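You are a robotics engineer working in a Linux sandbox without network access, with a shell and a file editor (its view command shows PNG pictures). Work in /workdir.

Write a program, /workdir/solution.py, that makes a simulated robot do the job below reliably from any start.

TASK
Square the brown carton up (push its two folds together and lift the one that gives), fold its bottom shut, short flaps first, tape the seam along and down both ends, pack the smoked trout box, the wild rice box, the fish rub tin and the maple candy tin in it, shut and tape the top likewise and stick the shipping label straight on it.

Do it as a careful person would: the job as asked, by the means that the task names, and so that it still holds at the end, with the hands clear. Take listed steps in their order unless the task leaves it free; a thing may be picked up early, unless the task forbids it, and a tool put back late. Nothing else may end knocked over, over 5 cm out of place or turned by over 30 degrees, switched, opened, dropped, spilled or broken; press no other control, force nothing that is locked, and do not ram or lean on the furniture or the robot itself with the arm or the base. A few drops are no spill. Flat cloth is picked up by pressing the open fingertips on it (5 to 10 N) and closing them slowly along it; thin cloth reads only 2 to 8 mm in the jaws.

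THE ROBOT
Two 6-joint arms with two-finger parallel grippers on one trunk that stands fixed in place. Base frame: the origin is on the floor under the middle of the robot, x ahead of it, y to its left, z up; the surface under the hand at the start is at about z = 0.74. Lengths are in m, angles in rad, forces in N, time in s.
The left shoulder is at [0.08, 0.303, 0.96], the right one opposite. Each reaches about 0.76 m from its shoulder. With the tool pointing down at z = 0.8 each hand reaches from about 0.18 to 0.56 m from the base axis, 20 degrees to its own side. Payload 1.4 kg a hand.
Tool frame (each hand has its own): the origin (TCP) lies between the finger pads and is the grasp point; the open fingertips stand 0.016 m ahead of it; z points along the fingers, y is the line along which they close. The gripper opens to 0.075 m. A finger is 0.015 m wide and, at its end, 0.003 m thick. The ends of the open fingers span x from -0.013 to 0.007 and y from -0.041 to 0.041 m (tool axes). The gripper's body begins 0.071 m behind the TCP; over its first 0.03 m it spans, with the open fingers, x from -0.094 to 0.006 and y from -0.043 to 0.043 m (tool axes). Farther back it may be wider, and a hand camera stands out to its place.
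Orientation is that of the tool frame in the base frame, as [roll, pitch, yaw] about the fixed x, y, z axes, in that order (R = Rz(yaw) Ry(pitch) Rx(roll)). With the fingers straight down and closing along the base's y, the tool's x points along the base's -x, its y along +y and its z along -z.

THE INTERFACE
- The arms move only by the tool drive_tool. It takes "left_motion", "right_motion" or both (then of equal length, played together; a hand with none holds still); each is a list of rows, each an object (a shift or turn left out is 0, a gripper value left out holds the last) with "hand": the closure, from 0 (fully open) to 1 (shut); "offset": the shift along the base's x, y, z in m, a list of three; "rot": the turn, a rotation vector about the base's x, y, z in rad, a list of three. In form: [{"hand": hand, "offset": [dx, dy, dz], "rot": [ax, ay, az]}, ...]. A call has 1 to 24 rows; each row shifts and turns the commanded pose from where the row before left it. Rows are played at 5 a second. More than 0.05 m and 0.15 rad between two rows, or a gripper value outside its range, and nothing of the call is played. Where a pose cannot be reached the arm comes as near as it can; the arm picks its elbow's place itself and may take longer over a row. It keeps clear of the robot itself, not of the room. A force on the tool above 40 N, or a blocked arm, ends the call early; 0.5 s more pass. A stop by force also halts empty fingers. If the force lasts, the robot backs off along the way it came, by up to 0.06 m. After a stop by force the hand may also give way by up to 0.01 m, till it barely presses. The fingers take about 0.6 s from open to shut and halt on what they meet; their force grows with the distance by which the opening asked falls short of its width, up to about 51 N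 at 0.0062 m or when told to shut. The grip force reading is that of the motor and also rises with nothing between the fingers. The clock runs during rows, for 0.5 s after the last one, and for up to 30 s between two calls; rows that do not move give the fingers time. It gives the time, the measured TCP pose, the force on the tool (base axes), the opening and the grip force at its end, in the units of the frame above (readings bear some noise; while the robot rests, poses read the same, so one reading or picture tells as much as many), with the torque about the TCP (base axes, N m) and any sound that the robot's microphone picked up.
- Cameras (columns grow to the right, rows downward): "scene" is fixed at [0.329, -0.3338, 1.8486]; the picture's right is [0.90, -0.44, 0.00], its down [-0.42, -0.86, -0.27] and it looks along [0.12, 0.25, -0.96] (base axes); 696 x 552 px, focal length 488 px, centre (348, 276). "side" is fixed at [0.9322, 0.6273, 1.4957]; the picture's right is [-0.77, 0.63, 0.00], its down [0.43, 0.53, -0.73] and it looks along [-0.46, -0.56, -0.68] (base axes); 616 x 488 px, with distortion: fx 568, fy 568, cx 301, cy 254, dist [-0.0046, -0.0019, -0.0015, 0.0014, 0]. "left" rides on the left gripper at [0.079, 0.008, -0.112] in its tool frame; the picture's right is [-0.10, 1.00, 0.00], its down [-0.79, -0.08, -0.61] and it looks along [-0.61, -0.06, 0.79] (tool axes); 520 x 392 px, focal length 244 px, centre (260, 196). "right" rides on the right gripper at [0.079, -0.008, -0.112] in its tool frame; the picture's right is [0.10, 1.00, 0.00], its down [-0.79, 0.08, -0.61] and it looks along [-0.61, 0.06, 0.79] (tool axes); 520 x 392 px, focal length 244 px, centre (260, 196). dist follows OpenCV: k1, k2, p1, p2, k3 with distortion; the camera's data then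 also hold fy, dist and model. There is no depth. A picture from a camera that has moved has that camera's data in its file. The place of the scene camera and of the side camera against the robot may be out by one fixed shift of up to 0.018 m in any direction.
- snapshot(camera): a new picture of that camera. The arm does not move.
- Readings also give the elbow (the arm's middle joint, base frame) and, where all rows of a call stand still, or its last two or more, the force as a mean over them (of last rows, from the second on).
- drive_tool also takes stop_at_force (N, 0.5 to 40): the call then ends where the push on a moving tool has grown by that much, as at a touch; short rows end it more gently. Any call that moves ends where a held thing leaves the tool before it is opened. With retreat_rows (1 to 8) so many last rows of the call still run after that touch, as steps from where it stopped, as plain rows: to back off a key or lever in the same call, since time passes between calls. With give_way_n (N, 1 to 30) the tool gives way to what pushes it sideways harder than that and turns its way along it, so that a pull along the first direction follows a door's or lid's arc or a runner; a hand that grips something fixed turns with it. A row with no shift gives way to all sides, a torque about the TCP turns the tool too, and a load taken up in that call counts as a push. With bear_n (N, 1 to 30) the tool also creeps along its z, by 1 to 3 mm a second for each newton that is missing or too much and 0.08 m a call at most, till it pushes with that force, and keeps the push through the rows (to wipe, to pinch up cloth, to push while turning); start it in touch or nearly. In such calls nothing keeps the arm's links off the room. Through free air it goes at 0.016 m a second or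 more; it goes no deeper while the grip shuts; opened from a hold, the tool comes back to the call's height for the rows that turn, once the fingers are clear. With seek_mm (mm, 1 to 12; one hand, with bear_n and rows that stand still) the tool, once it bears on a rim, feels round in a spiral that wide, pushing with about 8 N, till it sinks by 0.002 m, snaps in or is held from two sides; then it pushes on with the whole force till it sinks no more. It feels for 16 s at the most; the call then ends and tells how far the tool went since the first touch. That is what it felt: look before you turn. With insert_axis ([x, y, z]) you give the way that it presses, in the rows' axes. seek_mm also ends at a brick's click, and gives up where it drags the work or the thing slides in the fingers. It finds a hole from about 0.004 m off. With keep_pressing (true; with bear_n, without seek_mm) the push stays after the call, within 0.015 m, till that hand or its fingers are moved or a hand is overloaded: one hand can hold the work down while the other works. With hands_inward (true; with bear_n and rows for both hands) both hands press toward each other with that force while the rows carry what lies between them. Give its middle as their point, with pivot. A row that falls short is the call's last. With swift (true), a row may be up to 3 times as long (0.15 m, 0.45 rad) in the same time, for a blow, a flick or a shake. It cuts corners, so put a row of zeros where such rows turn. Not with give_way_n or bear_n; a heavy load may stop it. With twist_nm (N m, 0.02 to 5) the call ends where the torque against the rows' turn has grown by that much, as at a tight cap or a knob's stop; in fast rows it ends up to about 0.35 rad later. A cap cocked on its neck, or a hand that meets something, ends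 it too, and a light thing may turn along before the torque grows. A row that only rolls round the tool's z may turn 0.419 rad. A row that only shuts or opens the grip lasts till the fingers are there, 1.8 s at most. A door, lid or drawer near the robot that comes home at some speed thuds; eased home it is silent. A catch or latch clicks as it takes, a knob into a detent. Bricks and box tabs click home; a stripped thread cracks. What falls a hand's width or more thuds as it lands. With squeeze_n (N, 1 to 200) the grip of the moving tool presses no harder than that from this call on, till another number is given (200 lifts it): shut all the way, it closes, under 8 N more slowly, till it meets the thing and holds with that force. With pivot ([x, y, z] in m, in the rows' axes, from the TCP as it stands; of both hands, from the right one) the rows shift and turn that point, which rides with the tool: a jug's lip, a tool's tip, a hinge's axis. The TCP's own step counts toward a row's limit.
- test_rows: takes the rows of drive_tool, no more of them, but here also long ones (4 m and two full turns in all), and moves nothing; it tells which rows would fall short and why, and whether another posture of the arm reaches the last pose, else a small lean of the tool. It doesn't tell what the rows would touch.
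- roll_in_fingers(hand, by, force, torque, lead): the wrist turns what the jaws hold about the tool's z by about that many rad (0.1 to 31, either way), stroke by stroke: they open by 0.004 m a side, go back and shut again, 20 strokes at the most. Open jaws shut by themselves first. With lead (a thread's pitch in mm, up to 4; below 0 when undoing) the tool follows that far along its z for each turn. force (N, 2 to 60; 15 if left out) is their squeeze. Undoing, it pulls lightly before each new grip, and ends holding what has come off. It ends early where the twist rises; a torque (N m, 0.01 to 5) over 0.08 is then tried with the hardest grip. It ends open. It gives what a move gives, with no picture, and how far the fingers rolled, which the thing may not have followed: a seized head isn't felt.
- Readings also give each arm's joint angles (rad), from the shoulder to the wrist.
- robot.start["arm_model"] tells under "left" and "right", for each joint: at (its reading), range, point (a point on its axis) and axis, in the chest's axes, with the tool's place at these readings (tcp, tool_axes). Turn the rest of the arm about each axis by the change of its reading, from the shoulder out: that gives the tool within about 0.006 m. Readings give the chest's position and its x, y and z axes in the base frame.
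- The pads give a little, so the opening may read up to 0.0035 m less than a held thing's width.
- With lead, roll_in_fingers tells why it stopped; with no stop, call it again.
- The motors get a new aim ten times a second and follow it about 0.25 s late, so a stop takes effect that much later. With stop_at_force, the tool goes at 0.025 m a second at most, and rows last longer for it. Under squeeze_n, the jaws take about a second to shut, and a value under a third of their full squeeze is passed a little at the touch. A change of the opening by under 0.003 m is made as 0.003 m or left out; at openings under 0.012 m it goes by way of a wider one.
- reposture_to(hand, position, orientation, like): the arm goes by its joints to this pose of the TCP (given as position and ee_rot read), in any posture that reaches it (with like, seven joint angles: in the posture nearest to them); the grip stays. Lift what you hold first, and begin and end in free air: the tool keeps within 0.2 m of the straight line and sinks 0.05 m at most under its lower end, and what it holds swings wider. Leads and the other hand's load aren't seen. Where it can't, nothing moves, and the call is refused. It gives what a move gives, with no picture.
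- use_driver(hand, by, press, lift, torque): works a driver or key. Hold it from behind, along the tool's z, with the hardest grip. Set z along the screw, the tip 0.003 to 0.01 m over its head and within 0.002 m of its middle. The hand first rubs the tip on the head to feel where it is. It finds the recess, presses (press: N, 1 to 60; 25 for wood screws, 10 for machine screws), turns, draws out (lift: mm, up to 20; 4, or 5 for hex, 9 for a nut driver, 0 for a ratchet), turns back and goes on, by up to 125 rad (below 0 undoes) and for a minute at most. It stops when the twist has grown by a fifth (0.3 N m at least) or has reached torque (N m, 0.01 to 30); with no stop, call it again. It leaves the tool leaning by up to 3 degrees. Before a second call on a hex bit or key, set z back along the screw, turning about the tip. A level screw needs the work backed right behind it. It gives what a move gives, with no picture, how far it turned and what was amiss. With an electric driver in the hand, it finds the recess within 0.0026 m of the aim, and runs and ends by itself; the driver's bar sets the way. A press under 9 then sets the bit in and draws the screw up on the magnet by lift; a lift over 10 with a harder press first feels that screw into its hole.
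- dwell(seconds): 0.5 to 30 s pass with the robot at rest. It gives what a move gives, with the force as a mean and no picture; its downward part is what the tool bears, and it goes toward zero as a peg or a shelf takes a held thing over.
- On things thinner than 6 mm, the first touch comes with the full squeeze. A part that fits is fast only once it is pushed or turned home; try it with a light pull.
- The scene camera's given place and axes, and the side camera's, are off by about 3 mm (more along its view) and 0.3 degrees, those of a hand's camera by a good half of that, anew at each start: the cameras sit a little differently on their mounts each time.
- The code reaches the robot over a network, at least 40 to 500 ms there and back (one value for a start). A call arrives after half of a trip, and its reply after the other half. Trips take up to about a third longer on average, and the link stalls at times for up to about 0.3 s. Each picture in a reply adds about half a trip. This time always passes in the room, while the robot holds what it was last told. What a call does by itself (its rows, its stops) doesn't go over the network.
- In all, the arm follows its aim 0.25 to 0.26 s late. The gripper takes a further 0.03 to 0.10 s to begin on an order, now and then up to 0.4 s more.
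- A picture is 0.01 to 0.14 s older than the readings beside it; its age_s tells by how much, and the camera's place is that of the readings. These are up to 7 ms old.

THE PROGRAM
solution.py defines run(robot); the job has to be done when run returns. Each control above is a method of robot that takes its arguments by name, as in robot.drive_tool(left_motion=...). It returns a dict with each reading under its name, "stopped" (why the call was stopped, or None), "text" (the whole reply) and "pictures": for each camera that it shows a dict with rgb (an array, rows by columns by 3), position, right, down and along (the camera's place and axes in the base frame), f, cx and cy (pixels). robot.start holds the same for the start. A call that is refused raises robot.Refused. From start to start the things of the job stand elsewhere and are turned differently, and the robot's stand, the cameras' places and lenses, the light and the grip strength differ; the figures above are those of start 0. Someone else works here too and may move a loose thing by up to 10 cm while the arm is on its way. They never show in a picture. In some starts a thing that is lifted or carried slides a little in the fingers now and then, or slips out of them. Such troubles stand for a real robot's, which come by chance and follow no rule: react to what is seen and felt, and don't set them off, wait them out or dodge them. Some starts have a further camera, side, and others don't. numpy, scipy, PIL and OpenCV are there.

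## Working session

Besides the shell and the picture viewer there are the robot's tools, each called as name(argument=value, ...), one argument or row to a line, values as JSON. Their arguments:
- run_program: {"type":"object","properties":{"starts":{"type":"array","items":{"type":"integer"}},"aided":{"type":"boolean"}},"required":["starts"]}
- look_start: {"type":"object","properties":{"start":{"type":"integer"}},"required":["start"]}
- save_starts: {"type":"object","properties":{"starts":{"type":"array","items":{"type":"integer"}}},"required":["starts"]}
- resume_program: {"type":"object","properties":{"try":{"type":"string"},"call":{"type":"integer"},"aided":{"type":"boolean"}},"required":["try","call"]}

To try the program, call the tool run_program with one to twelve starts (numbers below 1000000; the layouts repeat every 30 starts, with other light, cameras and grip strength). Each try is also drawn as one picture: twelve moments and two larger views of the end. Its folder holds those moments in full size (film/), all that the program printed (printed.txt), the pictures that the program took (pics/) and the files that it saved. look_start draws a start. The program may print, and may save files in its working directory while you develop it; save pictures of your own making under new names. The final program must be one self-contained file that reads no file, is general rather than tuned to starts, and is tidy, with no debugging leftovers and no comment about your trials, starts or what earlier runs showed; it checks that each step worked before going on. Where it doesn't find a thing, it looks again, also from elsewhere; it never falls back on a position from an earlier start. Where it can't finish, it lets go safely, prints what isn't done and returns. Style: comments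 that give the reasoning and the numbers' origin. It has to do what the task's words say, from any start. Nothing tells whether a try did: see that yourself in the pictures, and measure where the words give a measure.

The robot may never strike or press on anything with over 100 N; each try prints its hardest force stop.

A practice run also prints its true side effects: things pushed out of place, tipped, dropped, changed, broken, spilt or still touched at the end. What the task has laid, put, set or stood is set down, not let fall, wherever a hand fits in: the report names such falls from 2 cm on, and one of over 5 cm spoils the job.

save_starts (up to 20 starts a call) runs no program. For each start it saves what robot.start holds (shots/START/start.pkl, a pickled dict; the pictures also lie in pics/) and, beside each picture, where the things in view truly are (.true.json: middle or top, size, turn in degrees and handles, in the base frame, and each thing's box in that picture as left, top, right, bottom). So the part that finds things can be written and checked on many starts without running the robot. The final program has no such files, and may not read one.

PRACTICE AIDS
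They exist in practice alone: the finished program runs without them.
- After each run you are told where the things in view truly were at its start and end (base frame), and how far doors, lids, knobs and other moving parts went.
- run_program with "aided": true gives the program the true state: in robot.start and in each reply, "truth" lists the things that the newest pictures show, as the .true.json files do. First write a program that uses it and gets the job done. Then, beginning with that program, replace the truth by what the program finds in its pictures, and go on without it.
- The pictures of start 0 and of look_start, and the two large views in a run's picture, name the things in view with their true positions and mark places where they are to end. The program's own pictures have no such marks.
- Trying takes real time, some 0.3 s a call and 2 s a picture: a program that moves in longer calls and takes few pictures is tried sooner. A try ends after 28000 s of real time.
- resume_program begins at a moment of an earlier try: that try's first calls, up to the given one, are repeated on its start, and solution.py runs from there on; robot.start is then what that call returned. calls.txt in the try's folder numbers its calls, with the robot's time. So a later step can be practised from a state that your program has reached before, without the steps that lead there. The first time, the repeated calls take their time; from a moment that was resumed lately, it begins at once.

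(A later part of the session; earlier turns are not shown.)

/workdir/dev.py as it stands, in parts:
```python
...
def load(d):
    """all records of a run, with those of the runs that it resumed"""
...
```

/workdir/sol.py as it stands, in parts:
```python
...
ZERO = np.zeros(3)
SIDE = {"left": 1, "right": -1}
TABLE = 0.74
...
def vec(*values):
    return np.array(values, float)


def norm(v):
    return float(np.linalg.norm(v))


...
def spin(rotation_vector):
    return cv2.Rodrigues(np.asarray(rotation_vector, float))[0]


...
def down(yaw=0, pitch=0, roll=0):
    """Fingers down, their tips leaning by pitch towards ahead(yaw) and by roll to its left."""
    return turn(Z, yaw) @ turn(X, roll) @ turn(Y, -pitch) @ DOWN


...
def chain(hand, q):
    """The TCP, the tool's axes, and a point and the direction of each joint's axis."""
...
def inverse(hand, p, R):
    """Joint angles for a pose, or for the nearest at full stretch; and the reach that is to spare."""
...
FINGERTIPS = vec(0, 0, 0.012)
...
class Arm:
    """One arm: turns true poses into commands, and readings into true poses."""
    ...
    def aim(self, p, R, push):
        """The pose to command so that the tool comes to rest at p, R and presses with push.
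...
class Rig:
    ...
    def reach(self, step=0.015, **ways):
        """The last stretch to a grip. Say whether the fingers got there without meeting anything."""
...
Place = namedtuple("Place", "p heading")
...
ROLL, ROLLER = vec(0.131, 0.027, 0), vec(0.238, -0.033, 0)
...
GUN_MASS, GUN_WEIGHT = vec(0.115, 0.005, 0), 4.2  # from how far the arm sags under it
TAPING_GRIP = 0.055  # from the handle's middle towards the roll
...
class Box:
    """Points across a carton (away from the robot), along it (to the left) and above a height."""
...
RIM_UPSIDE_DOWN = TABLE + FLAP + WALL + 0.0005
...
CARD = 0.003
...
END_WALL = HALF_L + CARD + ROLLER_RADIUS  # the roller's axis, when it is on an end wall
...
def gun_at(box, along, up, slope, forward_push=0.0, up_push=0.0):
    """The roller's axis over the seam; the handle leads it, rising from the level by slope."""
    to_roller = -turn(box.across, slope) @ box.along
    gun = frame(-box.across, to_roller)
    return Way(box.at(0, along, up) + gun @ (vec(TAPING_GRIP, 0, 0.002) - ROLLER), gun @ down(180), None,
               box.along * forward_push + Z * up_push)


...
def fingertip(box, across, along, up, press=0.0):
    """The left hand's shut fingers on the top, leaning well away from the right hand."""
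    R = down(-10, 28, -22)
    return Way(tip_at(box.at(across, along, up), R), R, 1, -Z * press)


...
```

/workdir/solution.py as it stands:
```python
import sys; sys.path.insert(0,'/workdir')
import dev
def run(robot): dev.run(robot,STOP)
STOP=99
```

```bash
cd /workdir && for s in 60 70 75 78 82 83 85 74; do echo "-- $s"; W=150 ./lg 110_$s 200 | grep "lay_tape:\(199[2678]\|1999\|2000\)" | sed 's/ [a-z_]*_\([a-z]*\):/ \1:/; s/ t90 / /; s/ T\[[^]]*\]//; s/B\[[^]]*\]//' | cut -c1-130 | head -6; done; sed -n 1,60p dry.py | grep -n -i "gap" ; grep -n "def gap" -A14 *.py | head -50
```

```text
-- 60
264 tape:1992 R[0,-4,5 r1 w21.8] G 440,265,989 y-90 t91 
266 tape:1996 L[1,0,6 r1] D96 
267 tape:1997 R[0,0,-12 r1 w21.8] c 447,-105,871 h0.5 w92  G 439,258,969 y-89 t90 
268 tape:1998 R[6,-10,-10 r3 w21.8] c 447,-106,871 h0.5 w92  G 446,247,971 y-92 t90 heard: rip
269 tape:1999 R[4,-10,-2 r3 w21.8] c 447,-106,871 h0.5 w92  G 446,246,941 y-92 t91 heard: rip
270 tape:2000 R[3,-5,1 r1 w21.8] c 447,-106,871 h0.5 w92  G 447,253,945 y-91 t91 
-- 70
274 tape:1992 R[0,0,4 r0 w21.8] G 456,265,988 y-90 t91 
278 tape:1996 L[1,0,5 r1] D94 
279 tape:1997 R[0,1,-16 r2 w21.8] c 451,-108,871 h-2.6 w92  G 454,257,965 y-90 t90 
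280 tape:1998 R[6,-11,-10 r4 w21.8] c 451,-108,871 h-2.6 w92  G 461,244,972 y-93 t91 heard: rip
281 tape:1999 R[6,-12,5 r3 w21.8] c 451,-108,871 h-2.6 w92  G 462,243,951 y-93 t91 heard: rip
282 tape:2000 R[4,-5,-1 r1 w21.8] c 451,-108,871 h-2.6 w92  G 463,250,945 y-91 t91 
-- 75
250 tape:1992 R[-1,0,-15 r1 w21.9] G 450,263,967 y-91 
254 tape:1996 L[-1,-3,6 r1] D97 
255 tape:1997 R[-1,1,-11 r1 w21.9] c 447,-111,871 h-1.0 w92  G 447,254,970 y-90 t90 
256 tape:1998 R[5,-11,-9 r4 w21.9] c 447,-111,871 h-1.0 w92  G 455,241,972 y-94 t90 heard: rip
257 tape:1999 R[5,-11,-5 r4 w21.8] c 447,-111,871 h-1.0 w92  G 456,242,938 y-94 t91 heard: rip
258 tape:2000 R[3,-3,1 r2 w21.8] c 447,-111,871 h-1.0 w92  G 456,251,946 y-92 t91 
-- 78
305 tape:1992 R[0,-2,12 r2 w21.8] G 433,260,998 y-89 t91 
307 tape:1996 L[-2,-3,4 r1] c 448,-104,871 h2.1 w92  G 433,260,998 y-89 t91 
308 tape:1997 R[-2,-1,-15 r1 w21.8] c 448,-104,871 h2.1 w92  G 431,251,967 y-89 t90 
309 tape:1998 R[3,-5,-11 r2 w21.8] c 448,-104,871 h2.0 w92  G 435,247,973 y-90 t91 heard: rip
310 tape:1999 R[1,-5,-4 r2 w21.8] c 448,-104,871 h2.1 w92  G 436,246,941 y-90 t91 heard: rip
311 tape:2000 R[0,-2,3 r1 w21.8] c 448,-104,871 h2.1 w92  G 437,251,949 y-90 t91 
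-- 82
263 tape:1992 R[0,-1,2 r0 w22.0] G 451,266,985 y-91 t91 
267 tape:1996 L[2,-3,6 r1] D98 
268 tape:1997 R[-1,1,-13 r1 w22.0]  G 446,259,968 y-90 
269 tape:1998 R[4,-9,-9 r3 w22.0]  G 452,248,972 y-93 t91 heard: rip
270 tape:1999 R[4,-10,-3 r3 w22.0]  G 453,247,940 y-93 t91 heard: rip
271 tape:2000 R[1,-5,-1 r2 w22.0]  G 453,253,944 y-92 t91 
-- 83
274 tape:1992 R[1,-6,9 r1 w21.8] G 476,249,998 y-93 t91 
276 tape:1996 L[3,-2,9 r2] D101 c 449,-114,871 h-3.1 w92  G 476,249,995 y-93 t91 
277 tape:1997 R[1,-4,-14 r3 w21.8] c 449,-114,871 h-3.1 w92  G 472,242,971 y-92 t90 
278 tape:1998 R[4,-8,-10 r3 w21.8] c 448,-114,871 h-3.3 w92  G 475,238,974 y-93 t90 heard: rip
279 tape:1999 R[4,-11,-2 r2 w21.8] c 449,-116,871 h-3.6 w92  G 476,236,945 y-93 t91 heard: rip
280 tape:2000 R[3,-8,7 r1 w21.8] c 449,-116,871 h-3.6 w92  G 477,240,957 y-93 t91 
-- 85
268 tape:1992 R[-1,0,7 r1 w21.8] G 451,258,996 y-90 t91 
270 tape:1996 L[-1,-1,4 r1] D87 c 452,-106,871 h-0.3 w92  G 450,258,992 y-90 t91 
271 tape:1997 R[-3,0,-17 r2 w21.8] c 452,-106,871 h-0.3 w92  G 446,250,967 y-90 t90 
272 tape:1998 R[2,-5,-12 r2 w21.8] c 452,-106,871 h-0.3 w92  G 450,244,975 y-91 t90 heard: rip
273 tape:1999 R[2,-7,0 r2 w21.8] c 452,-108,871 h-0.3 w92  G 452,242,947 y-91 t91 heard: rip
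274 tape:2000 R[0,-3,2 r1 w21.8] c 452,-108,871 h-0.3 w92  G 453,248,950 y-91 t91 
-- 74
300 tape:1992 R[-4,0,2 r1 w21.6] G 444,260,988 y-90 t91 
303 tape:1996 L[1,0,5 r1] D95 
304 tape:1997 R[-4,1,-16 r3 w21.6] c 448,-106,871 h0.0 w92  G 441,252,964 y-90 t90 
305 tape:1998 R[0,-4,-12 r3 w21.6] c 448,-106,871 h0.0 w92  G 445,246,968 y-90 t90 heard: rip
306 tape:1999 R[0,-5,-6 r3 w21.6] c 448,-107,871 h-0.3 w92  G 446,246,938 y-91 t90 heard: rip
307 tape:2000 R[-2,-3,3 r1 w21.6] c 448,-107,871 h-0.3 w92  G 447,249,949 y-90 t91 
1:# kinematic dry run of sol.py on the true layouts: ideal robot, scripted vision. Reports IK margins, arm gaps, low swings.
22:        g=cap.gap(*[cap.pts(cap.links(h,a.p,a.R)[1]) for h,a in rig.arms.items()])[0]
46:    if w[0]<-.001 or w[1]<.112: print(k,'ik %.2f'%w[0],w[2],'gap %.3f'%w[1],w[3])
cap.py:9:def gap(A,B):
cap.py-10-    d=np.linalg.norm(A[:,None]-B[None],axis=2); i,j=np.unravel_index(d.argmin(),d.shape); return d[i,j],i//7,j//7
--
sol.py:1042:def gaps_to(mask):
sol.py-1043-    """Each cell's distance from a mask; below zero inside it."""
sol.py-1044-    return (ndimage.distance_transform_edt(~mask) - ndimage.distance_transform_edt(mask)) * CELL
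sol.py-1045-
sol.py-1046-
sol.py-1047-def room(gaps, p, heading, discs):
sol.py-1048-    """The least gap that discs leave when placed at p, or at each of many points p."""
sol.py-1049-    R = turn(Z, heading)
sol.py-1050-    return np.min([gaps[tuple(np.moveaxis(cells(p + R @ vec(x, y, 0)), -1, 0))] - r for x, y, r in discs], 0)
sol.py-1051-
sol.py-1052-
sol.py-1053-class Bench:
sol.py-1054-    """The table's extent, what stands fixed on it, and where the loose things were last seen."""
sol.py-1055-
sol.py-1056-    def __init__(self, views, flat, gun, label, goods):
--
sol.py:1074:    def gaps(self, solids):
sol.py-1075-        return gaps_to(self.fixed | footprint(solids))
sol.py-1076-
sol.py-1077-    def flat_moves(self):
sol.py-1078-        """The slides that take the flat carton to its place: (from, to, heading of the two hands).
sol.py-1079-
sol.py-1080-        The hands stay left and right of it, within 50 degrees, so a large turn goes in parts.
sol.py-1081-        """
sol.py-1082-        place, moves = self.flat, []
sol.py-1083-        while not moves or abs(place.heading) > 1e-6:
sol.py-1084-            hands = wrap(place.heading, 90)
sol.py-1085-            heading = wrap(place.heading + np.clip(-place.heading, -50 - hands, 50 - hands))
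sol.py-1086-            p = FLAT_AT.p
sol.py-1087-            if abs(heading) > 1e-6:  # keep its corners' circle clear, and its middle on the table
sol.py-1088-                choices = FLAT_AT.p + np.outer(np.arange(-0.1, 0.06, 0.01), X)
--
t26.py:5:def gap(c):  # distance from the plate's front top edge / top
t26.py-6-    return math.hypot(max(c[0]-.157,0),max(c[2]-.86,0),max(abs(c[1])-.45,0))
t26.py-7-for d,n,h,q,p,rpy,body in P:
t26.py-8-    R=spin(Z*rpy[2])@spin(Y*rpy[1])@spin(X*rpy[0]); c=vec(*p)+R@vec(-.044,0,-.085)
t26.py-9-    rows.append((gap(c),d,n,h,body,c.round(3),np.round(R[:,1],2),np.round(R[:,2],2),(vec(*p)+R@CAMERA).round(3)))
t26.py-10-seen={}
t26.py-11-for r in sorted(rows,key=lambda r:r[0]):
t26.py-12-    k=(r[1],r[4])
t26.py-13-    if k in seen: continue
t26.py-14-    seen[k]=1; print('%.3f'%r[0],*r[1:8])
t26.py-15-    if len(seen)>22: break
t26.py-16-print()
t26.py-17-seen={}
t26.py-18-for r in sorted(rows,key=lambda r:gap(r[8])):
t26.py-19-    k=(r[1],r[4])
```

```bash
cd /workdir && cat wf.py | head -30; cat cap.py; ./py wf.py 110_72_286_294; ./py wf.py 110_60_265_271
```

```text
# wf.py RUN_S from to : right-arm force readings and lead
import dev,sys,glob,re
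from sol import *
np.set_printoptions(precision=1,suppress=True,linewidth=200)
for spec in sys.argv[1:]:
    r_,s_,a,b=spec.split('_'); d=glob.glob('/workdir/runs/%s_start%s'%(r_.zfill(3),s_))[0]; rec=dev.load(d)
    r0=rec[0][2]; A=Arm('right',r0); p,R=A.read_pose
    for n in range(1,int(b)+1):
        c,ar,r=rec[n]
        if c!='drive_tool': continue
        for row in ar.get('right_motion',[]): p=p+vec(*row['offset']); R=spin(vec(*row['rot']))@R
        A.update(r)
        if r['stopped']: p,R=A.read_pose
        if n>=int(a):
            q=inverse('right',p,R)[0]
            print(s_,n,'F',vec(*r['right_contact_force']),'T',vec(*r['right_wrist_torque']).round(2).tolist(),'lead',((p-A.read_pose[0])*1e3).round(),'tau',((q-A.read_q)*STIFFNESS).round(2).tolist(),'q',np.degrees(q).round(),' '.join(l[7:] for l in r['text'].splitlines() if 'heard' in l))
from lib import *
def links(h,P,R):
    a,m=ik(h,P,R); P,R,S,E,F,W=fk(h,a,True)
    Ra=rot(Z,a[0])@rot(Y,a[1]+a[2]); E2=E+Ra@V(.06,0,.06)
    t=lambda *v:P+R@V(*v)
    return m,[(V(S[0],S[1],.88),S),(S,E),(E,E2),(E2,F),(F,W),(W,t(-.044,0,-.08)),(t(-.07,0,-.085),t(-.02,0,-.085)),(t(-.03,0,-.06),t(-.005,0,-.02))],t(.09,0,-.115)
T=np.linspace(0,1,7)[:,None]
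def pts(L): return np.concatenate([a+(b-a)*T for a,b in L])
def gap(A,B):
    d=np.linalg.norm(A[:,None]-B[None],axis=2); i,j=np.unravel_index(d.argmin(),d.shape); return d[i,j],i//7,j//7
72 286 F [ 0.  -3.1 -2.9] T [0.23, -0.04, 0.05] lead [ 1.  1. 14.] tau [-0.03, 0.16, -2.74, -0.19, -0.02, -0.47] q [ 71.  67. -40. -36. -70. -78.] 
72 287 F [ 0.5 -2.3 -3.8] T [0.24, -0.01, 0.03] lead [ 1.  1. 14.] tau [-0.03, 0.15, -2.75, -0.19, -0.02, -0.47] q [ 71.  67. -40. -36. -70. -78.] 
72 288 F [-1.7 -3.4 -3.2] T [0.25, 0.0, 0.02] lead [ 1.  1. 14.] tau [-0.03, 0.13, -2.75, -0.19, -0.02, -0.47] q [ 71.  67. -40. -36. -70. -78.] 
72 289 F [-1.4 -3.2 -3.5] T [0.25, -0.01, 0.05] lead [  4. -11.  19.] tau [-1.0, -6.13, 8.45, -0.83, 0.24, -0.5] q [ 70.  63. -32. -39. -69. -78.] 
72 290 F [-0.7 -4.1 -4.1] T [0.26, -0.02, 0.05] lead [ 15. -55.  11.] tau [-4.43, -10.87, 18.83, -0.85, -0.66, -1.08] q [ 68.  59. -25. -39. -74. -82.] 
72 291 F [ 2.9 15.1 -8.1] T [0.53, 0.02, 0.01] lead [ 20. -72.  26.] tau [-6.52, -11.28, 15.94, -0.65, -1.19, -1.58] q [ 65.  57. -19. -41. -78. -86.] 
72 292 F [-1.7  0.5 -2.4] T [0.33, -0.02, 0.04] lead [ 20. -68.   3.] tau [-6.41, -7.02, 14.81, -0.78, -1.14, -1.36] q [ 65.  64. -19. -45. -78. -84.] 
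72 293 F [ -3.9 -10.3  -2.1] T [0.28, -0.03, 0.0] lead [ 12. -49.  16.] tau [-3.92, -10.1, 16.41, -0.78, -0.58, -1.1] q [ 68.  63. -21. -46. -73. -82.] 
72 294 F [-1.2 -4.3 -3.1] T [0.28, -0.01, -0.02] lead [ 13. -50.  15.] tau [-4.08, -9.81, 16.35, -0.79, -0.6, -1.11] q [ 68.  63. -21. -46. -73. -82.] 
60 265 F [-2.6 -6.6 -2.8] T [0.24, 0.03, 0.02] lead [ 1.  2. 18.] tau [0.0, 0.03, -4.19, 0.07, -0.02, -0.33] q [ 68.  74. -53. -23. -69. -77.] 
60 266 F [-2.1 -6.2 -3.1] T [0.22, 0.04, 0.02] lead [ 1.  2. 18.] tau [0.0, 0.03, -4.19, 0.07, -0.02, -0.33] q [ 68.  74. -53. -23. -69. -77.] 
60 267 F [ 3.3 10.  -6.1] T [0.18, 0.03, -0.03] lead [ 3. -1. 40.] tau [-0.4, -4.29, -1.31, -0.14, 0.05, -0.36] q [ 68.  68. -43. -28. -68. -77.] 
60 268 F [-2.1 -1.8 -5.1] T [0.6, -0.04, 0.06] lead [  6. -22.  29.] tau [-1.83, -3.6, -0.11, 0.13, -0.73, -0.8] q [ 66.  69. -42. -25. -75. -80.] rip
60 269 F [-2.5  0.  -2.3] T [0.36, 0.07, 0.03] lead [  8. -19.  10.] tau [-1.97, -0.03, -1.76, 0.07, -0.69, -0.61] q [ 66.  75. -43. -30. -75. -79.] rip
60 270 F [ 0.2  0.1 -4.2] T [0.29, 0.01, -0.07] lead [-2.  7. 21.] tau [0.54, -0.76, -2.99, -0.06, 0.08, -0.44] q [ 68.  75. -46. -31. -69. -77.] 
60 271 F [-1.1 -4.9 -4.1] T [0.31, 0.01, -0.07] lead [-1.  6. 21.] tau [0.45, -0.94, -2.68, -0.08, 0.09, -0.44] q [ 68.  75. -46. -31. -69. -77.] 
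```

```bash
cd /workdir && cat > t32.py <<'EOF'
import glob,re,math
out=[]
for d in sorted(glob.glob('runs/*_start*')):
    if int(d[5:8])<99 or not glob.glob(d+'/log.txt'): continue
    L=open(d+'/log.txt').read().splitlines(); c=None
    hist=[]
    for l in L:
        m=re.search(r' c (\d+),(-?\d+),(\d+) h(-?[\d.]+)',l)
        if m: c=[float(x) for x in m.groups()]
        hist.append((l,c))
    for i,(l,c) in enumerate(hist):
        if 'gun_seat' in l and i>4 and 'lay_tape' in hist[i-1][0] and 'lay_tape' in ''.join(h[0] for h in hist[i+1:i+3]):
            seq=[(x,cc) for x,cc in hist[i+1:i+40] if 'lay_tape' in x and '*' not in x.split()[2] and 'R[' in x and 'L[' not in x][:4]
            prev=[(x,cc) for x,cc in hist[i-8:i] if 'lay_tape' in x and '*' not in x.split()[2]][-3]
            if len(seq)<4: continue
            def G(x,cc):
                m=re.search(r'G (\d+),(-?\d+),(\d+)',x); r=re.search(r'R\[([^ ]*)',x)
                return (int(m[2])-cc[1],int(m[3])-cc[2],r[1]) if m else None
            out.append((d[5:],seq[2][0].split()[0],G(*prev),'rip' in prev[0],G(*seq[2]),'rip' in seq[2][0],G(*seq[3]),'rip' in seq[3][0],'snap' in seq[2][0]+seq[3][0]))
print(len(out))
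for o in out:
    if not(o[5] and o[7]): print(*o)
import collections
bot=[o for o in out if o[4] and o[5]]
print(sorted(collections.Counter(int(o[4][2].split(',')[2]) for o in bot).items()))
print(sorted(collections.Counter(int(o[4][1]) for o in bot).items()))
print(sorted(collections.Counter(int(o[2][2].split(',')[1]) for o in bot if o[2]).items()))
EOF
python3 t32.py
```

```text
86
099_start17 589 (-43.0, 161.0, '-3,-6,-16') False (39.0, 112.0, '-3,12,21') False (41.0, 99.0, '-2,15,38') False False
101_start16 815 (266.0, 231.0, '0,-3,-4') True (351.0, 98.0, '1,-7,-10') False (350.0, 73.0, '2,-7,-3') True True
106_start46 352 (34.0, 208.0, '-2,1,-27') False None False (115.0, 91.0, '5,0,26') False False
110_start72 291 (289.0, 219.0, '-2,12,-17') True (351.0, 92.0, '4,-9,-18') False (349.0, 68.0, '4,-10,-6') False False
110_start72 467 (277.0, 233.0, '2,1,-3') True (356.0, 94.0, '10,-19,-13') False (354.0, 65.0, '9,-22,-7') False False
[(-14, 1), (-13, 8), (-12, 14), (-11, 13), (-10, 13), (-9, 15), (-8, 6), (-7, 5), (-6, 1), (-5, 2), (-4, 1), (1, 1), (2, 1)]
[(92, 3), (93, 1), (94, 3), (95, 6), (96, 7), (97, 10), (98, 7), (99, 3), (100, 9), (101, 10), (102, 4), (103, 9), (104, 4), (105, 3), (111, 1), (117, 1)]
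[(-6, 2), (-5, 1), (-3, 1), (-2, 4), (-1, 14), (0, 20), (1, 17), (2, 13), (3, 3), (4, 2), (6, 2), (7, 1), (8, 1)]
```

```bash
cd /workdir && cat rp.py rpo.sh; sed -n 1,200p dev.py
```

```text
# rp.py RUN[_startS] [N]: replay offline with the current sol.py up to the first changed call (or N); prepares resume/S.pkl; log in v/rp.log
import dev,sys,glob,pickle,os
a=sys.argv[1].split('_'); d=glob.glob('/workdir/runs/%s_start%s'%(a[0].zfill(3),a[1] if a[1:] else '*'))[0]; s=d.split('_start')[1]
rec=dev.load(d); N=int(sys.argv[2]) if sys.argv[2:] else max(rec)
if sys.argv[3:]: dev.TOL[0]=float(sys.argv[3])
dev.LOG[0]='/workdir/v/rp%s.log'%s; open(dev.LOG[0],'w'); ck='/workdir/resume/ck%s.pkl'%s
if os.path.exists(ck): os.remove(ck)
px=dev.Proxy(None,rec,N)
try: dev.go(px,save=ck); print('program ended at',px.n)
except dev.Diverged:
    import traceback; print('stops in',' '.join('%s:%d'%(f.name,f.lineno) for f in traceback.extract_tb(sys.exc_info()[2]) if f.filename.endswith('sol.py')))
pickle.dump((d,px.n,ck if os.path.exists(ck) else None),open('/workdir/resume/%s.pkl'%s,'wb')); print(os.path.basename(d),'n',px.n,'of',max(rec),'-> resume call',rec[px.n][2].get('real',px.n))
#!/bin/bash
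# rpo.sh OLD_SOL RUN_S N : checkpoint made with the old code, then checked with the present one from there
cp $1 sol.py; ./py rp.py $2 $3 9; ./mk
./py - <<P
import dev,pickle,sys,traceback
s='$2'.split('_')[1]; d,n,ck=pickle.load(open('/workdir/resume/%s.pkl'%s,'rb')); dev.TOL[0]=9; dev.LOG[0]='/workdir/v/rp%s.log'%s
px=dev.Proxy(None,dev.load(d),n)
try: dev.go(px,ck); print('program ended at',px.n)
except dev.Diverged: print('new code stops at',px.n,'in',' '.join('%s:%d'%(f.name,f.lineno) for f in traceback.extract_tb(sys.exc_info()[2]) if f.filename.endswith('sol.py')))
P
# Development harness: records every call, logs moves against the truth, replays records for resuming.
import sys,os,pickle,traceback,copy,time,glob
import numpy as np, cv2
import sol
from sol import *
class Diverged(BaseException): pass
def pack_reply(r):
    r=dict(r)
    if r.get('pictures'): r['pictures']={k:dict(v,rgb=cv2.imencode('.png',np.asarray(v['rgb']),[cv2.IMWRITE_PNG_COMPRESSION,1])[1]) for k,v in r['pictures'].items()}
    return r
def unpack_reply(r):
    r=dict(r)
    if r.get('pictures'): r['pictures']={k:dict(v,rgb=cv2.imdecode(v['rgb'],1)) for k,v in r['pictures'].items()}
    return r
def load(d):
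    """all records of a run, with those of the runs that it resumed"""
    out={}
    with open(d+'/rec.pkl','rb') as f:
        while True:
            try: x=pickle.load(f)
            except Exception: break
            if x[0]=='parent': out.update({n:v for n,v in load(x[1]).items() if n<=x[2]})
            else: out[x[0]]=x[1:]
    return out
def same(a,b):
    if isinstance(a,dict): return isinstance(b,dict) and a.keys()==b.keys() and all(same(a[k],b[k]) for k in a)
    if isinstance(a,list): return isinstance(b,list) and len(a)==len(b) and all(map(same,a,b))
    if isinstance(a,float): return abs(a-b)<TOL[0]
    return a==b
EXP=[]; LAST=[1e9]; TOL=[2e-4]; SNAPS={}; PEEK={}
class Refused(Exception): pass
class Proxy:
    def __init__(s,robot,rec=None,upto=0,n=0,out=None):
        s.robot,s.rec,s.upto,s.n,s.out=robot,rec,upto,n,out; s.heard=''
        s.Refused=robot.Refused if robot else Refused
        s.start=unpack_reply(rec[0][2]) if rec else robot.start
        s.real=rec[upto][2].get('real',upto) if rec else 0; s.truth={}; s.time=0; s.note(s.start)
        if out and not rec: s.write((0,'start',{},pack_reply(s.start)))
    def peek(s,cam,name):
        s.real+=1
        try: cv2.imwrite('peek_%s_%s.png'%(name,cam),np.asarray(s.robot.snapshot(camera=cam)['pictures'][cam]['rgb'])[...,::-1])
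        except s.Refused: s.real-=1
    def write(s,x):
        with open(s.out,'ab') as f: pickle.dump(x,f)
    def note(s,r):
        s.time=r.get('time',s.time); s.heard+=' '.join(l for l in r.get('text','').splitlines() if 'heard' in l)
        if 'truth' in r: s.truth={t['name'].replace('brown carton ',''):t for t in r['truth']}
    def __getattr__(s,c):
        if c not in('drive_tool','snapshot','dwell'): raise AttributeError(c)
        def f(**a):
            if s.n<s.upto:
                c0,a0,r=s.rec[s.n+1]
                if not s.robot and (c0!=c or TOL[0]<5 and not same(a0,a)): raise Diverged()
                r=unpack_reply(r)
            elif not s.robot or s.n>=LAST[0]: raise Diverged()
            else:
                r=getattr(s.robot,c)(**a); s.real+=1; s.write((s.n+1,c,a,dict(pack_reply(r),real=s.real)))
                for cam in SNAPS.get(s.n+1,()): s.peek(cam,'%d'%(s.n+1))
            s.n+=1; s.note(r); return r
        return f
LOG=['log.txt']
def log(*a):
    with open(LOG[0],'a') as f: print(*a,file=f)
def where(depth=2,skip=('move','play','travel','roll','call','look','wrapped','settle','park','let_go')):
    f=sys._getframe(depth); o=[]
    while f and len(o)<1:
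        if f.f_code.co_filename.endswith(('sol.py','solution.py')) and f.f_code.co_name not in skip and f.f_code.co_name[0]!='<': o.append('%s:%d'%(f.f_code.co_name,f.f_lineno))
        f=f.f_back
    return '<'.join(o)
def mm(v): return ','.join('%d'%round(x*1e3) for x in v)
def carton(T):
    """true middle, heading"""
    if 'left wall' in T and 'right wall' in T:
        l,r=vec(*T['left wall']['centre']),vec(*T['right wall']['centre'])
        return (l+r)/2,wrap(heading_of(l-r)-90,180)
def state(T):
    c=carton(T); o=''
    if c: o='c %s h%.1f t%d w%.0f'%(mm(c[0]),c[1],T.get('brown carton',{}).get('tilt',-1),T['left wall']['now'])
    for e in('bottom','top'):
        a=[T.get('%s %s flap'%(w,e),{}).get('now') for w in('left','right','front','back')]
        if any(x is not None and abs(x)>1.5 for x in a) and not all(x is None or abs(x-90)<1.5 for x in a): o+=' %s[%s]'%(e[0].upper(),' '.join('-' if x is None else '%.0f'%x for x in a))
    return o
def thing(T,n):
    t=T.get(n)
    return '%s y%d t%d'%(mm(t['handles'][0] if 'handles' in t else t['centre']),t['yaw'],t['tilt']) if t else '-'
def show(x):
    if isinstance(x,Place): return '%s h%.1f'%(mm(x.p[:2]),x.heading)
    if isinstance(x,(tuple,list,np.ndarray)): return '('+' '.join(map(show,x))+')'
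    if isinstance(x,(float,np.floating)): return '%.3g'%x
    return str(x)
def instrument(px):
    M=Rig.move; last=['']
    def wrapped(self,left=None,right=None,*a,**k):
        if EXP and px.n>=px.upto:
            f=sys._getframe(1); L={}
            while f: L={**f.f_locals,**L}; f=f.f_back
            EXP.pop()(self,L); raise Diverged()
        n0=px.n; h0=len(px.heard)
        try: return M(self,left,right,*a,**k)
        finally:
            w=where(); o='%d %.0fs %s'%(px.n,px.time,w)+('*' if sys._getframe(1).f_code.co_name=='settle' else '')
            for h,ways in(('left',left),('right',right)):
                if ways is not None: A=self.arms[h]; o+=' %s[%s r%.0f w%.1f]'%(h[0].upper(),mm(A.lag()),math.degrees(norm(rotvec(A.pose()[1]@A.R.T))),A.opening*1e3)+(' D%d'%(norm(A.sent[0]-A.pose()[0])*1e3) if norm(A.sent[0]-A.pose()[0])>.08 else '')
            s=state(px.truth)
            if any(k in w for k in('gun','set_down','lay_tape','tape_seam')): s+=' G '+thing(px.truth,'blue tape gun')
            if 'label' in w: s+=' Lb '+thing(px.truth,'shipping label')
            if any(k in w for k in('good','inside')): s+=' | '+' | '.join(thing(px.truth,g.name) for g in GOODS)
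            if s!=last[0]: o+=' '+s
            if px.robot and px.n>px.upto:
                for key,cams in PEEK.items():
                    if w.startswith(key) and sys._getframe(1).f_code.co_name!='settle':
                        for cam in cams: px.peek(cam,'%d'%px.n)
            last[0]=s; log(o,px.heard[h0:].replace('\n',' ')[:60])
    Rig.move=wrapped
    def spy(name,true):
        F=getattr(sol,name)
        def wrapped(*a,**k):
            r=F(*a,**k); log('%d  = %s %s %s'%(px.n,name,show(r),true(*a))); return r
        setattr(sol,name,wrapped)
    spy('posture_of',lambda v,g,n:'T '+thing(px.truth,g.name)); spy('spot_good',lambda v,g,*_:'%s %s T %s'%(v.hand or'',g.name[:5],thing(px.truth,g.name)))
    spy('spot_gun',lambda v:'%s T %s'%(v.hand or'',thing(px.truth,'blue tape gun')))
    spy('spot_label',lambda v:'%s T %s'%(v.hand or'',thing(px.truth,'shipping label')))
    def flat(v):
        t=px.truth.get('brown carton'); return 'T %s h%d'%(mm((vec(*t['centre'])-.08*ahead(t['yaw']+180))[:2]),wrap(t['yaw']+90)) if t else ''
    spy('spot_flat',flat); spy('fit_carton',lambda *a:'T '+state(px.truth))
    for n in('still_there',)+tuple(getattr(sol,n).__name__ for n in dir(sol) if n.startswith('is_') and n!='is_tin'): spy(n,lambda *a:'')
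    def seat_true(rig):
        t=px.truth.get('blue tape gun')
        if not t: return ''
        p,R=rig.right.pose(); h=R.T@(vec(*t['handles'][0])-p); c=R.T@(vec(*t['centre'])-vec(*t['handles'][0]))
        return 'T h %s tilt %.1f'%(mm(h),-math.degrees(math.atan2(c[2],c[0])))
    spy('gun_seat',seat_true)
    TC=sol.tape_contrast
    def tc(*a):
        r=TC(*a); log('%d  = contrast %s'%(px.n,' '.join('%d'%(x*100) for x in r))); return r
    sol.tape_contrast=tc
    SH=sol.share
    def sh(*a):
        r=SH(*a); w=sys._getframe(1).f_code.co_name
        if w in('stick_label','is_labelled','still_there'): log('%d  = share %s %.3f'%(px.n,w,r))
        return r
    sol.share=sh
    A=sol.adjust
    def adjust(views):
        key='/workdir/v/adj_%x.pkl'%int(sum(int(v.rgb[::7,::7].sum())*(i+1) for i,v in enumerate(views)))
        r=pickle.load(open(key,'rb')) if os.path.exists(key) else A(views); pickle.dump(r,open(key,'wb'))
        log('  = adjust miss %.2f scene %s'%(r[1],mm(r[0][0,:3])),*[np.degrees(r[0][i,6:12]).round(1) for i in(1,2)]); return r
    sol.adjust=adjust
def go(px,ck=None,stop=99,save=None,after=None):
    instrument(px)
    try:
        if ck: k0,px.n,rig,bench=pickle.load(open(ck,'rb')); rig.robot=px
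        else: rig=Rig(px); k0=0; bench=survey(rig)
        for k,(name,step) in enumerate(STEPS):
            if k<k0: continue
            if save: rig.robot=None; pickle.dump((k,px.n,rig,bench),open(save,'wb')); rig.robot=px
            if k>=stop: break
            log('== %d %s (call %d, %.0f s)'%(k,name,px.n,px.time)); step(rig,bench)
        else: rig.park(*SIDE)
        if after: after(rig,bench)
        log('== END',px.n,px.time); ok='ok'
    except Failed as e:
        ok='FAILED %s @%s'%(e,' '.join('%s:%d'%(f.name,f.lineno) for f in traceback.extract_tb(e.__traceback__)[1:] if f.name not in('wrapped','move','play'))); log('==',px.n,ok)
    except Exception: ok=traceback.format_exc()[-500:]; log(ok)
    if px.robot:
        print(px.n,ok[:200])
        if ok!='ok':
            for cam in('scene','side'):
                try: px.snapshot(camera=cam)
                except Exception: pass
def run(robot,stop=99,after=None,last=1e9):
    LAST[0]=last
    try: run1(robot,stop,after)
    except Diverged: pass
def run1(robot,stop,after):
    """resume/START.pkl, if there, says what to resume"""
    start=os.getcwd().split('_start')[-1]; cfg='/workdir/resume/%s.pkl'%start
    if robot.start['time']>0:
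        parent,upto,ck=pickle.load(open(cfg,'rb')); px=Proxy(robot,load(parent),upto,out='rec.pkl'); px.write(('parent',parent,upto)); go(px,ck,stop,after=after)
    else: go(Proxy(robot,out='rec.pkl'),None,stop,after=after)
```

```bash
cd /workdir && grep -h "= adjust" runs/1{00,01,06,10}_*/log.txt /dev/null -H | sed 's/runs.//; s/.log.txt:  = adjust miss//' | cut -c1-150 | awk '{print}' | grep "start\(12\|42\|72\|60\|83\|23\|53\|89\|70\) "
cat > t33.py <<'EOF'
import glob,re,numpy as np
from sol import *
T=np.linspace(0,1,9)[:,None]
NAMES='base upper elbowoff fore wrist1 wrist2 body fingers'.split()
def segs(h,p,R):
    q=inverse(h,p,R)[0]; P,Rt,pts,ax=chain(h,q); S,E,F,W=pts[1],pts[2],pts[3],pts[4]
    Ra=spin(Z*q[0])@spin(Y*(q[1]+q[2])); E2=E+Ra@vec(.06,0,.06); t=lambda *v:P+Rt@vec(*v)
    return [(vec(S[0],S[1],.88),S),(S,E),(E,E2),(E2,F),(F,W),(W,t(-.044,0,-.08)),(t(-.07,0,-.085),t(-.02,0,-.085)),(t(-.03,0,-.06),t(-.005,0,-.02))]
def gap(L,Rr):
    A,B=[np.concatenate([a+(b-a)*T for a,b in s]) for s in (L,Rr)]
    d=np.linalg.norm(A[:,None]-B[None],axis=2); i,j=np.unravel_index(d.argmin(),d.shape); return d[i,j],NAMES[i//9],NAMES[j//9],A[i],B[j]
def arm(h,off):
    a=Arm.__new__(Arm); a.hand=h; a.offsets=np.radians(off); a.shift=ZERO; a.load,a.contact=(ZERO,0.),FINGERTIPS; a.daring=1; a.rubbing=np.zeros(6); a.trim=np.zeros(6); a.q=np.zeros(6); return a
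def cmd(a,w):
    a.q=inverse(a.hand,w.p,w.R)[0]; a.rubbing=np.zeros(6); return a.aim(w.p,w.R,w.push if w.push is not None else ZERO)[0]
def offs(run):
    l=[x for x in open('runs/%s/log.txt'%run) if '= adjust' in x]
    return [np.array(x.split(),float) for x in re.findall(r'\[([^]]*)\]',l[-1])] if l else None
def setup(run):
    oL,oR=offs(run); L,R=arm('left',oL),arm('right',oR)
    R.contact=down(180).T@(ROLLER-X*TAPING_GRIP); R.load=(down(180).T@(GUN_MASS-X*TAPING_GRIP),GUN_WEIGHT); return L,R
def stage(L,R,box,lw,aside=.007,push=0,up=-.025):
    w=gun_at(box,END_WALL+(0 if push else .012),up,12,push); w=w._replace(p=w.p+box.across*aside+w.R@vec(0,0,.006))
    return gap(segs('left',*cmd(L,lw)),segs('right',*cmd(R,w)))
if __name__=='__main__':
    box=Box(Place(vec(.442,-.110,TABLE),2),RIM_UPSIDE_DOWN+CARD)
    for d in sorted(glob.glob('runs/1[01]*_start*')):
        run=d[5:]
        if not glob.glob(d+'/log.txt') or not offs(run): continue
        L,R=setup(run)
        g=[stage(L,R,box,fingertip(box,0,.01,0,f),push=p) for f,p in((0,0),(12,0),(12,-6.5))]
        if g[1][0]<.115 or '110_' in run: print(run,*['%.3f %s-%s'%x[:3] for x in g],g[1][3].round(2),g[1][4].round(2))
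EOF
./py t33.py
```

```text
101_start12 0.33 scene 9,-10,-4 [ 0.5  0.2 -0.4 -1.6 -1.1 -0.8] [ 0.2  0.6  0.6  3.7 -2.3 -0.5]
110_start60 0.25 scene -1,13,8 [ 0.2  1.1 -0.5 -3.1 -0.6  0.4] [-0.1  0.5 -0.  -2.3  0.6 -2. ]
110_start70 0.27 scene 2,14,7 [-0.4  0.5  0.2 -1.2 -0.5  0.7] [0.  1.2 0.6 0.7 0.4 1.1]
110_start72 0.28 scene -7,0,10 [ 0.1  0.2 -0.2 -1.8 -1.  -0.7] [ 0.   0.7  0.3  4.  -2.2 -0.2]
110_start83 0.30 scene 3,-9,6 [-0.6  0.8 -0.1 -2.6  1.8 -1.1] [ 0.5  0.9  0.4  3.1 -1.3 -2. ]
110_start89 0.24 scene 2,7,5 [-0.7 -0.   1.  -0.9  1.9  1.6] [-0.4  0.7  0.3 -0.4  1.  -1.9]
101_start10 0.133 upper-fore 0.115 upper-fore 0.125 fore-fore [0.17 0.2  1.11] [0.23 0.13 1.04]
101_start29 0.129 upper-fore 0.112 upper-fore 0.129 fore-fore [0.17 0.2  1.11] [0.23 0.13 1.03]
106_start54 0.132 upper-fore 0.114 upper-fore 0.124 fore-fore [0.17 0.2  1.11] [0.23 0.13 1.03]
110_start60 0.138 upper-fore 0.121 upper-fore 0.128 fore-fore [0.17 0.2  1.11] [0.23 0.13 1.03]
110_start61 0.137 upper-fore 0.119 upper-fore 0.125 fore-fore [0.17 0.2  1.11] [0.24 0.13 1.03]
110_start70 0.132 upper-fore 0.114 upper-fore 0.124 fore-fore [0.17 0.2  1.11] [0.23 0.13 1.04]
110_start72 0.134 upper-fore 0.117 upper-fore 0.125 fore-fore [0.17 0.2  1.11] [0.23 0.13 1.03]
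110_start74 0.135 upper-fore 0.117 upper-fore 0.124 fore-fore [0.17 0.2  1.11] [0.23 0.13 1.03]
110_start75 0.129 upper-fore 0.111 upper-fore 0.123 fore-fore [0.17 0.2  1.11] [0.23 0.13 1.04]
110_start76 0.135 upper-fore 0.118 upper-fore 0.124 fore-fore [0.17 0.2  1.11] [0.23 0.13 1.03]
110_start78 0.134 upper-fore 0.117 upper-fore 0.127 fore-fore [0.17 0.2  1.11] [0.23 0.13 1.04]
110_start82 0.135 upper-fore 0.119 upper-fore 0.128 fore-fore [0.17 0.2  1.11] [0.23 0.13 1.03]
110_start83 0.138 upper-fore 0.121 upper-fore 0.126 fore-fore [0.17 0.2  1.11] [0.24 0.13 1.03]
110_start85 0.137 upper-fore 0.119 upper-fore 0.125 fore-fore [0.17 0.2  1.11] [0.23 0.13 1.04]
110_start89 0.131 upper-fore 0.114 upper-fore 0.129 fore-fore [0.17 0.2  1.11] [0.23 0.13 1.03]
```

```bash
cd /workdir && cat > t34.py <<'EOF'
# gaps between the commanded arms, from the recorded rows
import dev,sys,glob,re,pickle
from t33 import *
def recs(d):
    R={}
    with open(d+'/rec.pkl','rb') as f:
        while True:
            try: x=pickle.load(f)
            except Exception: break
            if x[0]!='parent': x[3].pop('pictures',None); R[x[0]]=x[1:]
    return R
def pose(r,h):
    a,b,c=r[h+'_ee_rot']; return vec(*r[h+'_position']),spin(Z*c)@spin(Y*b)@spin(X*a)
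def scan(d,verbose=None):
    R=recs(d)
    if 0 not in R: return
    C={h:pose(R[0][2],h) for h in SIDE}; best=[]
    for n in sorted(R)[1:]:
        c,a,r=R[n]
        if c!='drive_tool': continue
        short=re.search(r"(left|right) hand out of reach.*?row (\d+).*short by ([\d.]+) m and ([\d.]+)",r['text'])
        N=int(short[2]) if short else len(next(iter(a.values())))
        g=(9,)
        for i in range(N):
            for h in SIDE:
                if h+'_motion' in a:
                    row=a[h+'_motion'][i]; C[h]=(C[h][0]+vec(*row['offset']),spin(vec(*row['rot']))@C[h][1])
            if C['right'][0][1]>0.05 and C['left'][0][1]<.2:
                x=gap(segs('left',*C['left']),segs('right',*C['right']))
                if verbose and verbose[0]<=n<=verbose[1]: print(n,i+1,'%.3f'%x[0],*x[1:3],x[3].round(3),x[4].round(3),np.degrees(inverse('left',*C['left'])[0]).round(),np.degrees(inverse('right',*C['right'])[0]).round(),short[0][-30:] if short and i==N-1 else '')
                g=min(g,x,key=lambda t:t[0])
        if g[0]<9: best.append((g[0],n,g[1],g[2]))
        if r['stopped']: C={h:pose(r,h) for h in SIDE}
        if short and not verbose or short and n>=verbose[1]: break
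    return min(best) if best else None
if __name__=='__main__':
    scan('runs/110_start72',(284,287)); print(); scan('runs/110_start60',(266,268))
    for d in sorted(glob.glob('runs/1[01]*_start*')):
        if glob.glob(d+'/rec.pkl'):
            b=scan(d)
            if b: print(d[5:],'%.3f'%b[0],*b[1:],end=' | ')
EOF
./py t34.py | tail -42 | cut -c1-3000
```

```text
284 8 0.137 fingers fingers [0.422 0.186 1.139] [0.396 0.216 1.008] [-17.   1. -11.  56.   0. -10.] [ 71.  67. -40. -36. -70. -78.] 
284 9 0.151 fingers fingers [0.421 0.153 1.143] [0.396 0.216 1.008] [-22.   3. -14.  57.   4. -14.] [ 71.  67. -40. -36. -70. -78.] 
284 10 0.169 upper wrist1 [0.084 0.288 1.026] [0.243 0.233 1.011] [-27.   6. -18.  58.   7. -19.] [ 71.  67. -40. -36. -70. -78.] 
284 11 0.166 upper wrist1 [0.086 0.284 1.025] [0.243 0.233 1.011] [-31.   9. -19.  55.   8. -22.] [ 71.  67. -40. -36. -70. -78.] 
284 12 0.162 upper wrist1 [0.094 0.277 1.057] [0.243 0.233 1.011] [-34.  12. -20.  54.   9. -25.] [ 71.  67. -40. -36. -70. -78.] 
284 13 0.157 upper wrist1 [0.097 0.272 1.055] [0.243 0.233 1.011] [-37.  16. -23.  53.  10. -29.] [ 71.  67. -40. -36. -70. -78.] 
284 14 0.151 upper wrist1 [0.101 0.265 1.053] [0.24  0.224 1.01 ] [-40.  20. -26.  52.  11. -31.] [ 71.  67. -40. -36. -70. -78.] 
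284 15 0.145 upper wrist1 [0.105 0.259 1.05 ] [0.237 0.216 1.009] [-43.  24. -30.  52.  12. -34.] [ 71.  67. -40. -36. -70. -78.] 
284 16 0.136 upper wrist1 [0.12  0.24  1.075] [0.234 0.207 1.007] [-45.  30. -35.  53.  12. -37.] [ 71.  67. -40. -36. -70. -78.] 
284 17 0.133 upper wrist1 [0.123 0.239 1.073] [0.234 0.207 1.007] [-44.  31. -31.  50.   8. -37.] [ 71.  67. -40. -36. -70. -78.] 
284 18 0.128 upper wrist1 [0.126 0.237 1.071] [0.234 0.207 1.007] [-43.  33. -29.  48.   5. -38.] [ 71.  67. -40. -36. -70. -78.] 
284 19 0.123 upper wrist1 [0.13  0.234 1.068] [0.234 0.207 1.007] [-43.  35. -28.  47.   2. -38.] [ 71.  67. -40. -36. -70. -78.] 
284 20 0.117 upper fore [0.15  0.218 1.09 ] [0.218 0.162 1.014] [-43.  38. -27.  45.  -1. -38.] [ 71.  67. -40. -36. -70. -78.] 
285 1 0.116 upper fore [0.151 0.217 1.089] [0.218 0.162 1.014] [-42.  38. -27.  45.  -1. -37.] [ 71.  67. -40. -36. -70. -78.] 
286 1 0.115 upper fore [0.151 0.217 1.089] [0.218 0.162 1.014] [-42.  39. -29.  47.   0. -39.] [ 71.  67. -40. -36. -70. -78.] 
287 1 0.116 upper fore [0.15  0.218 1.09 ] [0.218 0.162 1.014] [-42.  38. -25.  43.   0. -39.] [ 71.  67. -40. -36. -70. -78.] 
287 2 0.116 upper fore [0.15  0.218 1.089] [0.218 0.162 1.014] [-42.  38. -23.  41.   0. -39.] [ 71.  67. -40. -36. -70. -78.] 
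287 3 0.115 upper fore [0.151 0.217 1.089] [0.218 0.162 1.014] [-42.  39. -21.  39.   0. -39.] [ 71.  67. -40. -36. -70. -78.] 
287 4 0.112 upper fore [0.152 0.216 1.087] [0.218 0.162 1.014] [-42.  40. -20.  40.   0. -38.] [ 71.  67. -40. -36. -70. -78.] 
287 5 0.110 upper fore [0.154 0.214 1.086] [0.218 0.162 1.014] [-42.  40. -20.  42.   1. -38.] [ 71.  67. -40. -36. -70. -78.] 
287 6 0.107 upper fore [0.155 0.213 1.084] [0.218 0.162 1.014] [-42.  41. -19.  43.   1. -38.] [ 71.  67. -40. -36. -70. -78.] 
287 7 0.105 upper fore [0.157 0.212 1.082] [0.218 0.162 1.014] [-42.  42. -18.  45.   1. -38.] [ 71.  67. -40. -36. -70. -78.] 
287 8 0.102 upper fore [0.158 0.211 1.081] [0.218 0.162 1.014] [-42.  43. -18.  46.   2. -38.] [ 71.  67. -40. -36. -70. -78.] rm; short by 0.005 m and 0.017

266 1 0.132 upper fore [0.151 0.219 1.089] [0.236 0.147 1.019] [-42.  38. -26.  44.  -2. -39.] [ 68.  74. -53. -23. -69. -77.] 
266 2 0.131 upper fore [0.152 0.218 1.089] [0.236 0.147 1.019] [-42.  39. -23.  42.  -2. -39.] [ 68.  74. -53. -23. -69. -77.] 
266 3 0.130 upper fore [0.152 0.218 1.088] [0.236 0.147 1.019] [-42.  39. -21.  40.  -2. -39.] [ 68.  74. -53. -23. -69. -77.] 
266 4 0.128 upper fore [0.17  0.202 1.112] [0.236 0.147 1.019] [-42.  40. -21.  41.  -2. -39.] [ 68.  74. -53. -23. -69. -77.] 
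266 5 0.125 upper fore [0.171 0.201 1.11 ] [0.236 0.147 1.019] [-42.  41. -20.  43.  -1. -38.] [ 68.  74. -53. -23. -69. -77.] 
266 6 0.122 upper fore [0.173 0.199 1.108] [0.236 0.147 1.019] [-42.  42. -20.  44.  -1. -38.] [ 68.  74. -53. -23. -69. -77.] 
266 7 0.119 upper fore [0.175 0.198 1.106] [0.236 0.147 1.019] [-42.  42. -19.  45.  -1. -38.] [ 68.  74. -53. -23. -69. -77.] 
266 8 0.116 upper fore [0.176 0.196 1.104] [0.236 0.147 1.019] [-42.  43. -18.  47.  -0. -38.] [ 68.  74. -53. -23. -69. -77.] 
266 9 0.115 upper fore [0.177 0.196 1.103] [0.236 0.147 1.019] [-42.  44. -18.  47.  -0. -38.] [ 68.  74. -53. -23. -69. -77.] 
267 1 0.115 upper fore [0.177 0.196 1.103] [0.237 0.136 1.026] [-42.  44. -18.  47.  -0. -38.] [ 68.  68. -43. -28. -68. -77.] 
268 1 0.118 upper fore [0.177 0.196 1.103] [0.241 0.134 1.025] [-42.  44. -18.  47.  -0. -38.] [ 67.  68. -42. -28. -70. -78.] 
268 2 0.122 upper fore [0.177 0.196 1.103] [0.244 0.133 1.024] [-42.  44. -18.  47.  -0. -38.] [ 67.  68. -42. -27. -71. -79.] 
268 3 0.125 upper fore [0.194 0.181 1.127] [0.239 0.112 1.033] [-42.  44. -18.  47.  -0. -38.] [ 66.  68. -42. -26. -73. -80.] 
268 4 0.128 upper fore [0.194 0.181 1.127] [0.243 0.111 1.031] [-42.  44. -18.  47.  -0. -38.] [ 66.  69. -42. -25. -75. -80.] 
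101_start0 0.124 260 upper fore | 101_start1 0.119 297 upper fore | 101_start10 0.116 276 upper fore | 101_start12 0.119 268 upper fore | 101_start14 0.126 323 upper fore | 101_start16 0.118 352 upper fore | 101_start19 0.125 306 fore fore | 101_start2 0.121 277 upper fore | 101_start29 0.128 255 upper fore | 101_start6 0.128 250 upper fore | 106_start32 0.120 277 upper fore | 106_start33 0.110 255 upper fore | 106_start35 0.123 299 fore fore | 106_start37 0.122 283 upper fore | 106_start38 0.122 294 fore fore | 106_start39 0.111 271 upper fore | 106_start41 0.118 334 upper fore | 106_start46 0.116 259 upper fore | 106_start47 0.121 305 upper fore | 106_start49 0.133 270 fore fore | 106_start54 0.121 273 fore fore | 110_start60 0.115 266 upper fore | 110_start70 0.113 279 upper fore | 110_start72 0.102 287 upper fore | 110_start74 0.125 303 upper fore | 110_start75 0.112 254 upper fore | 110_start76 0.119 256 upper fore | 110_start78 0.120 563 fore elbowoff | 110_start82 0.106 267 upper fore | 110_start83 0.112 276 upper fore | 110_start85 0.122 272 fore fore | 
```

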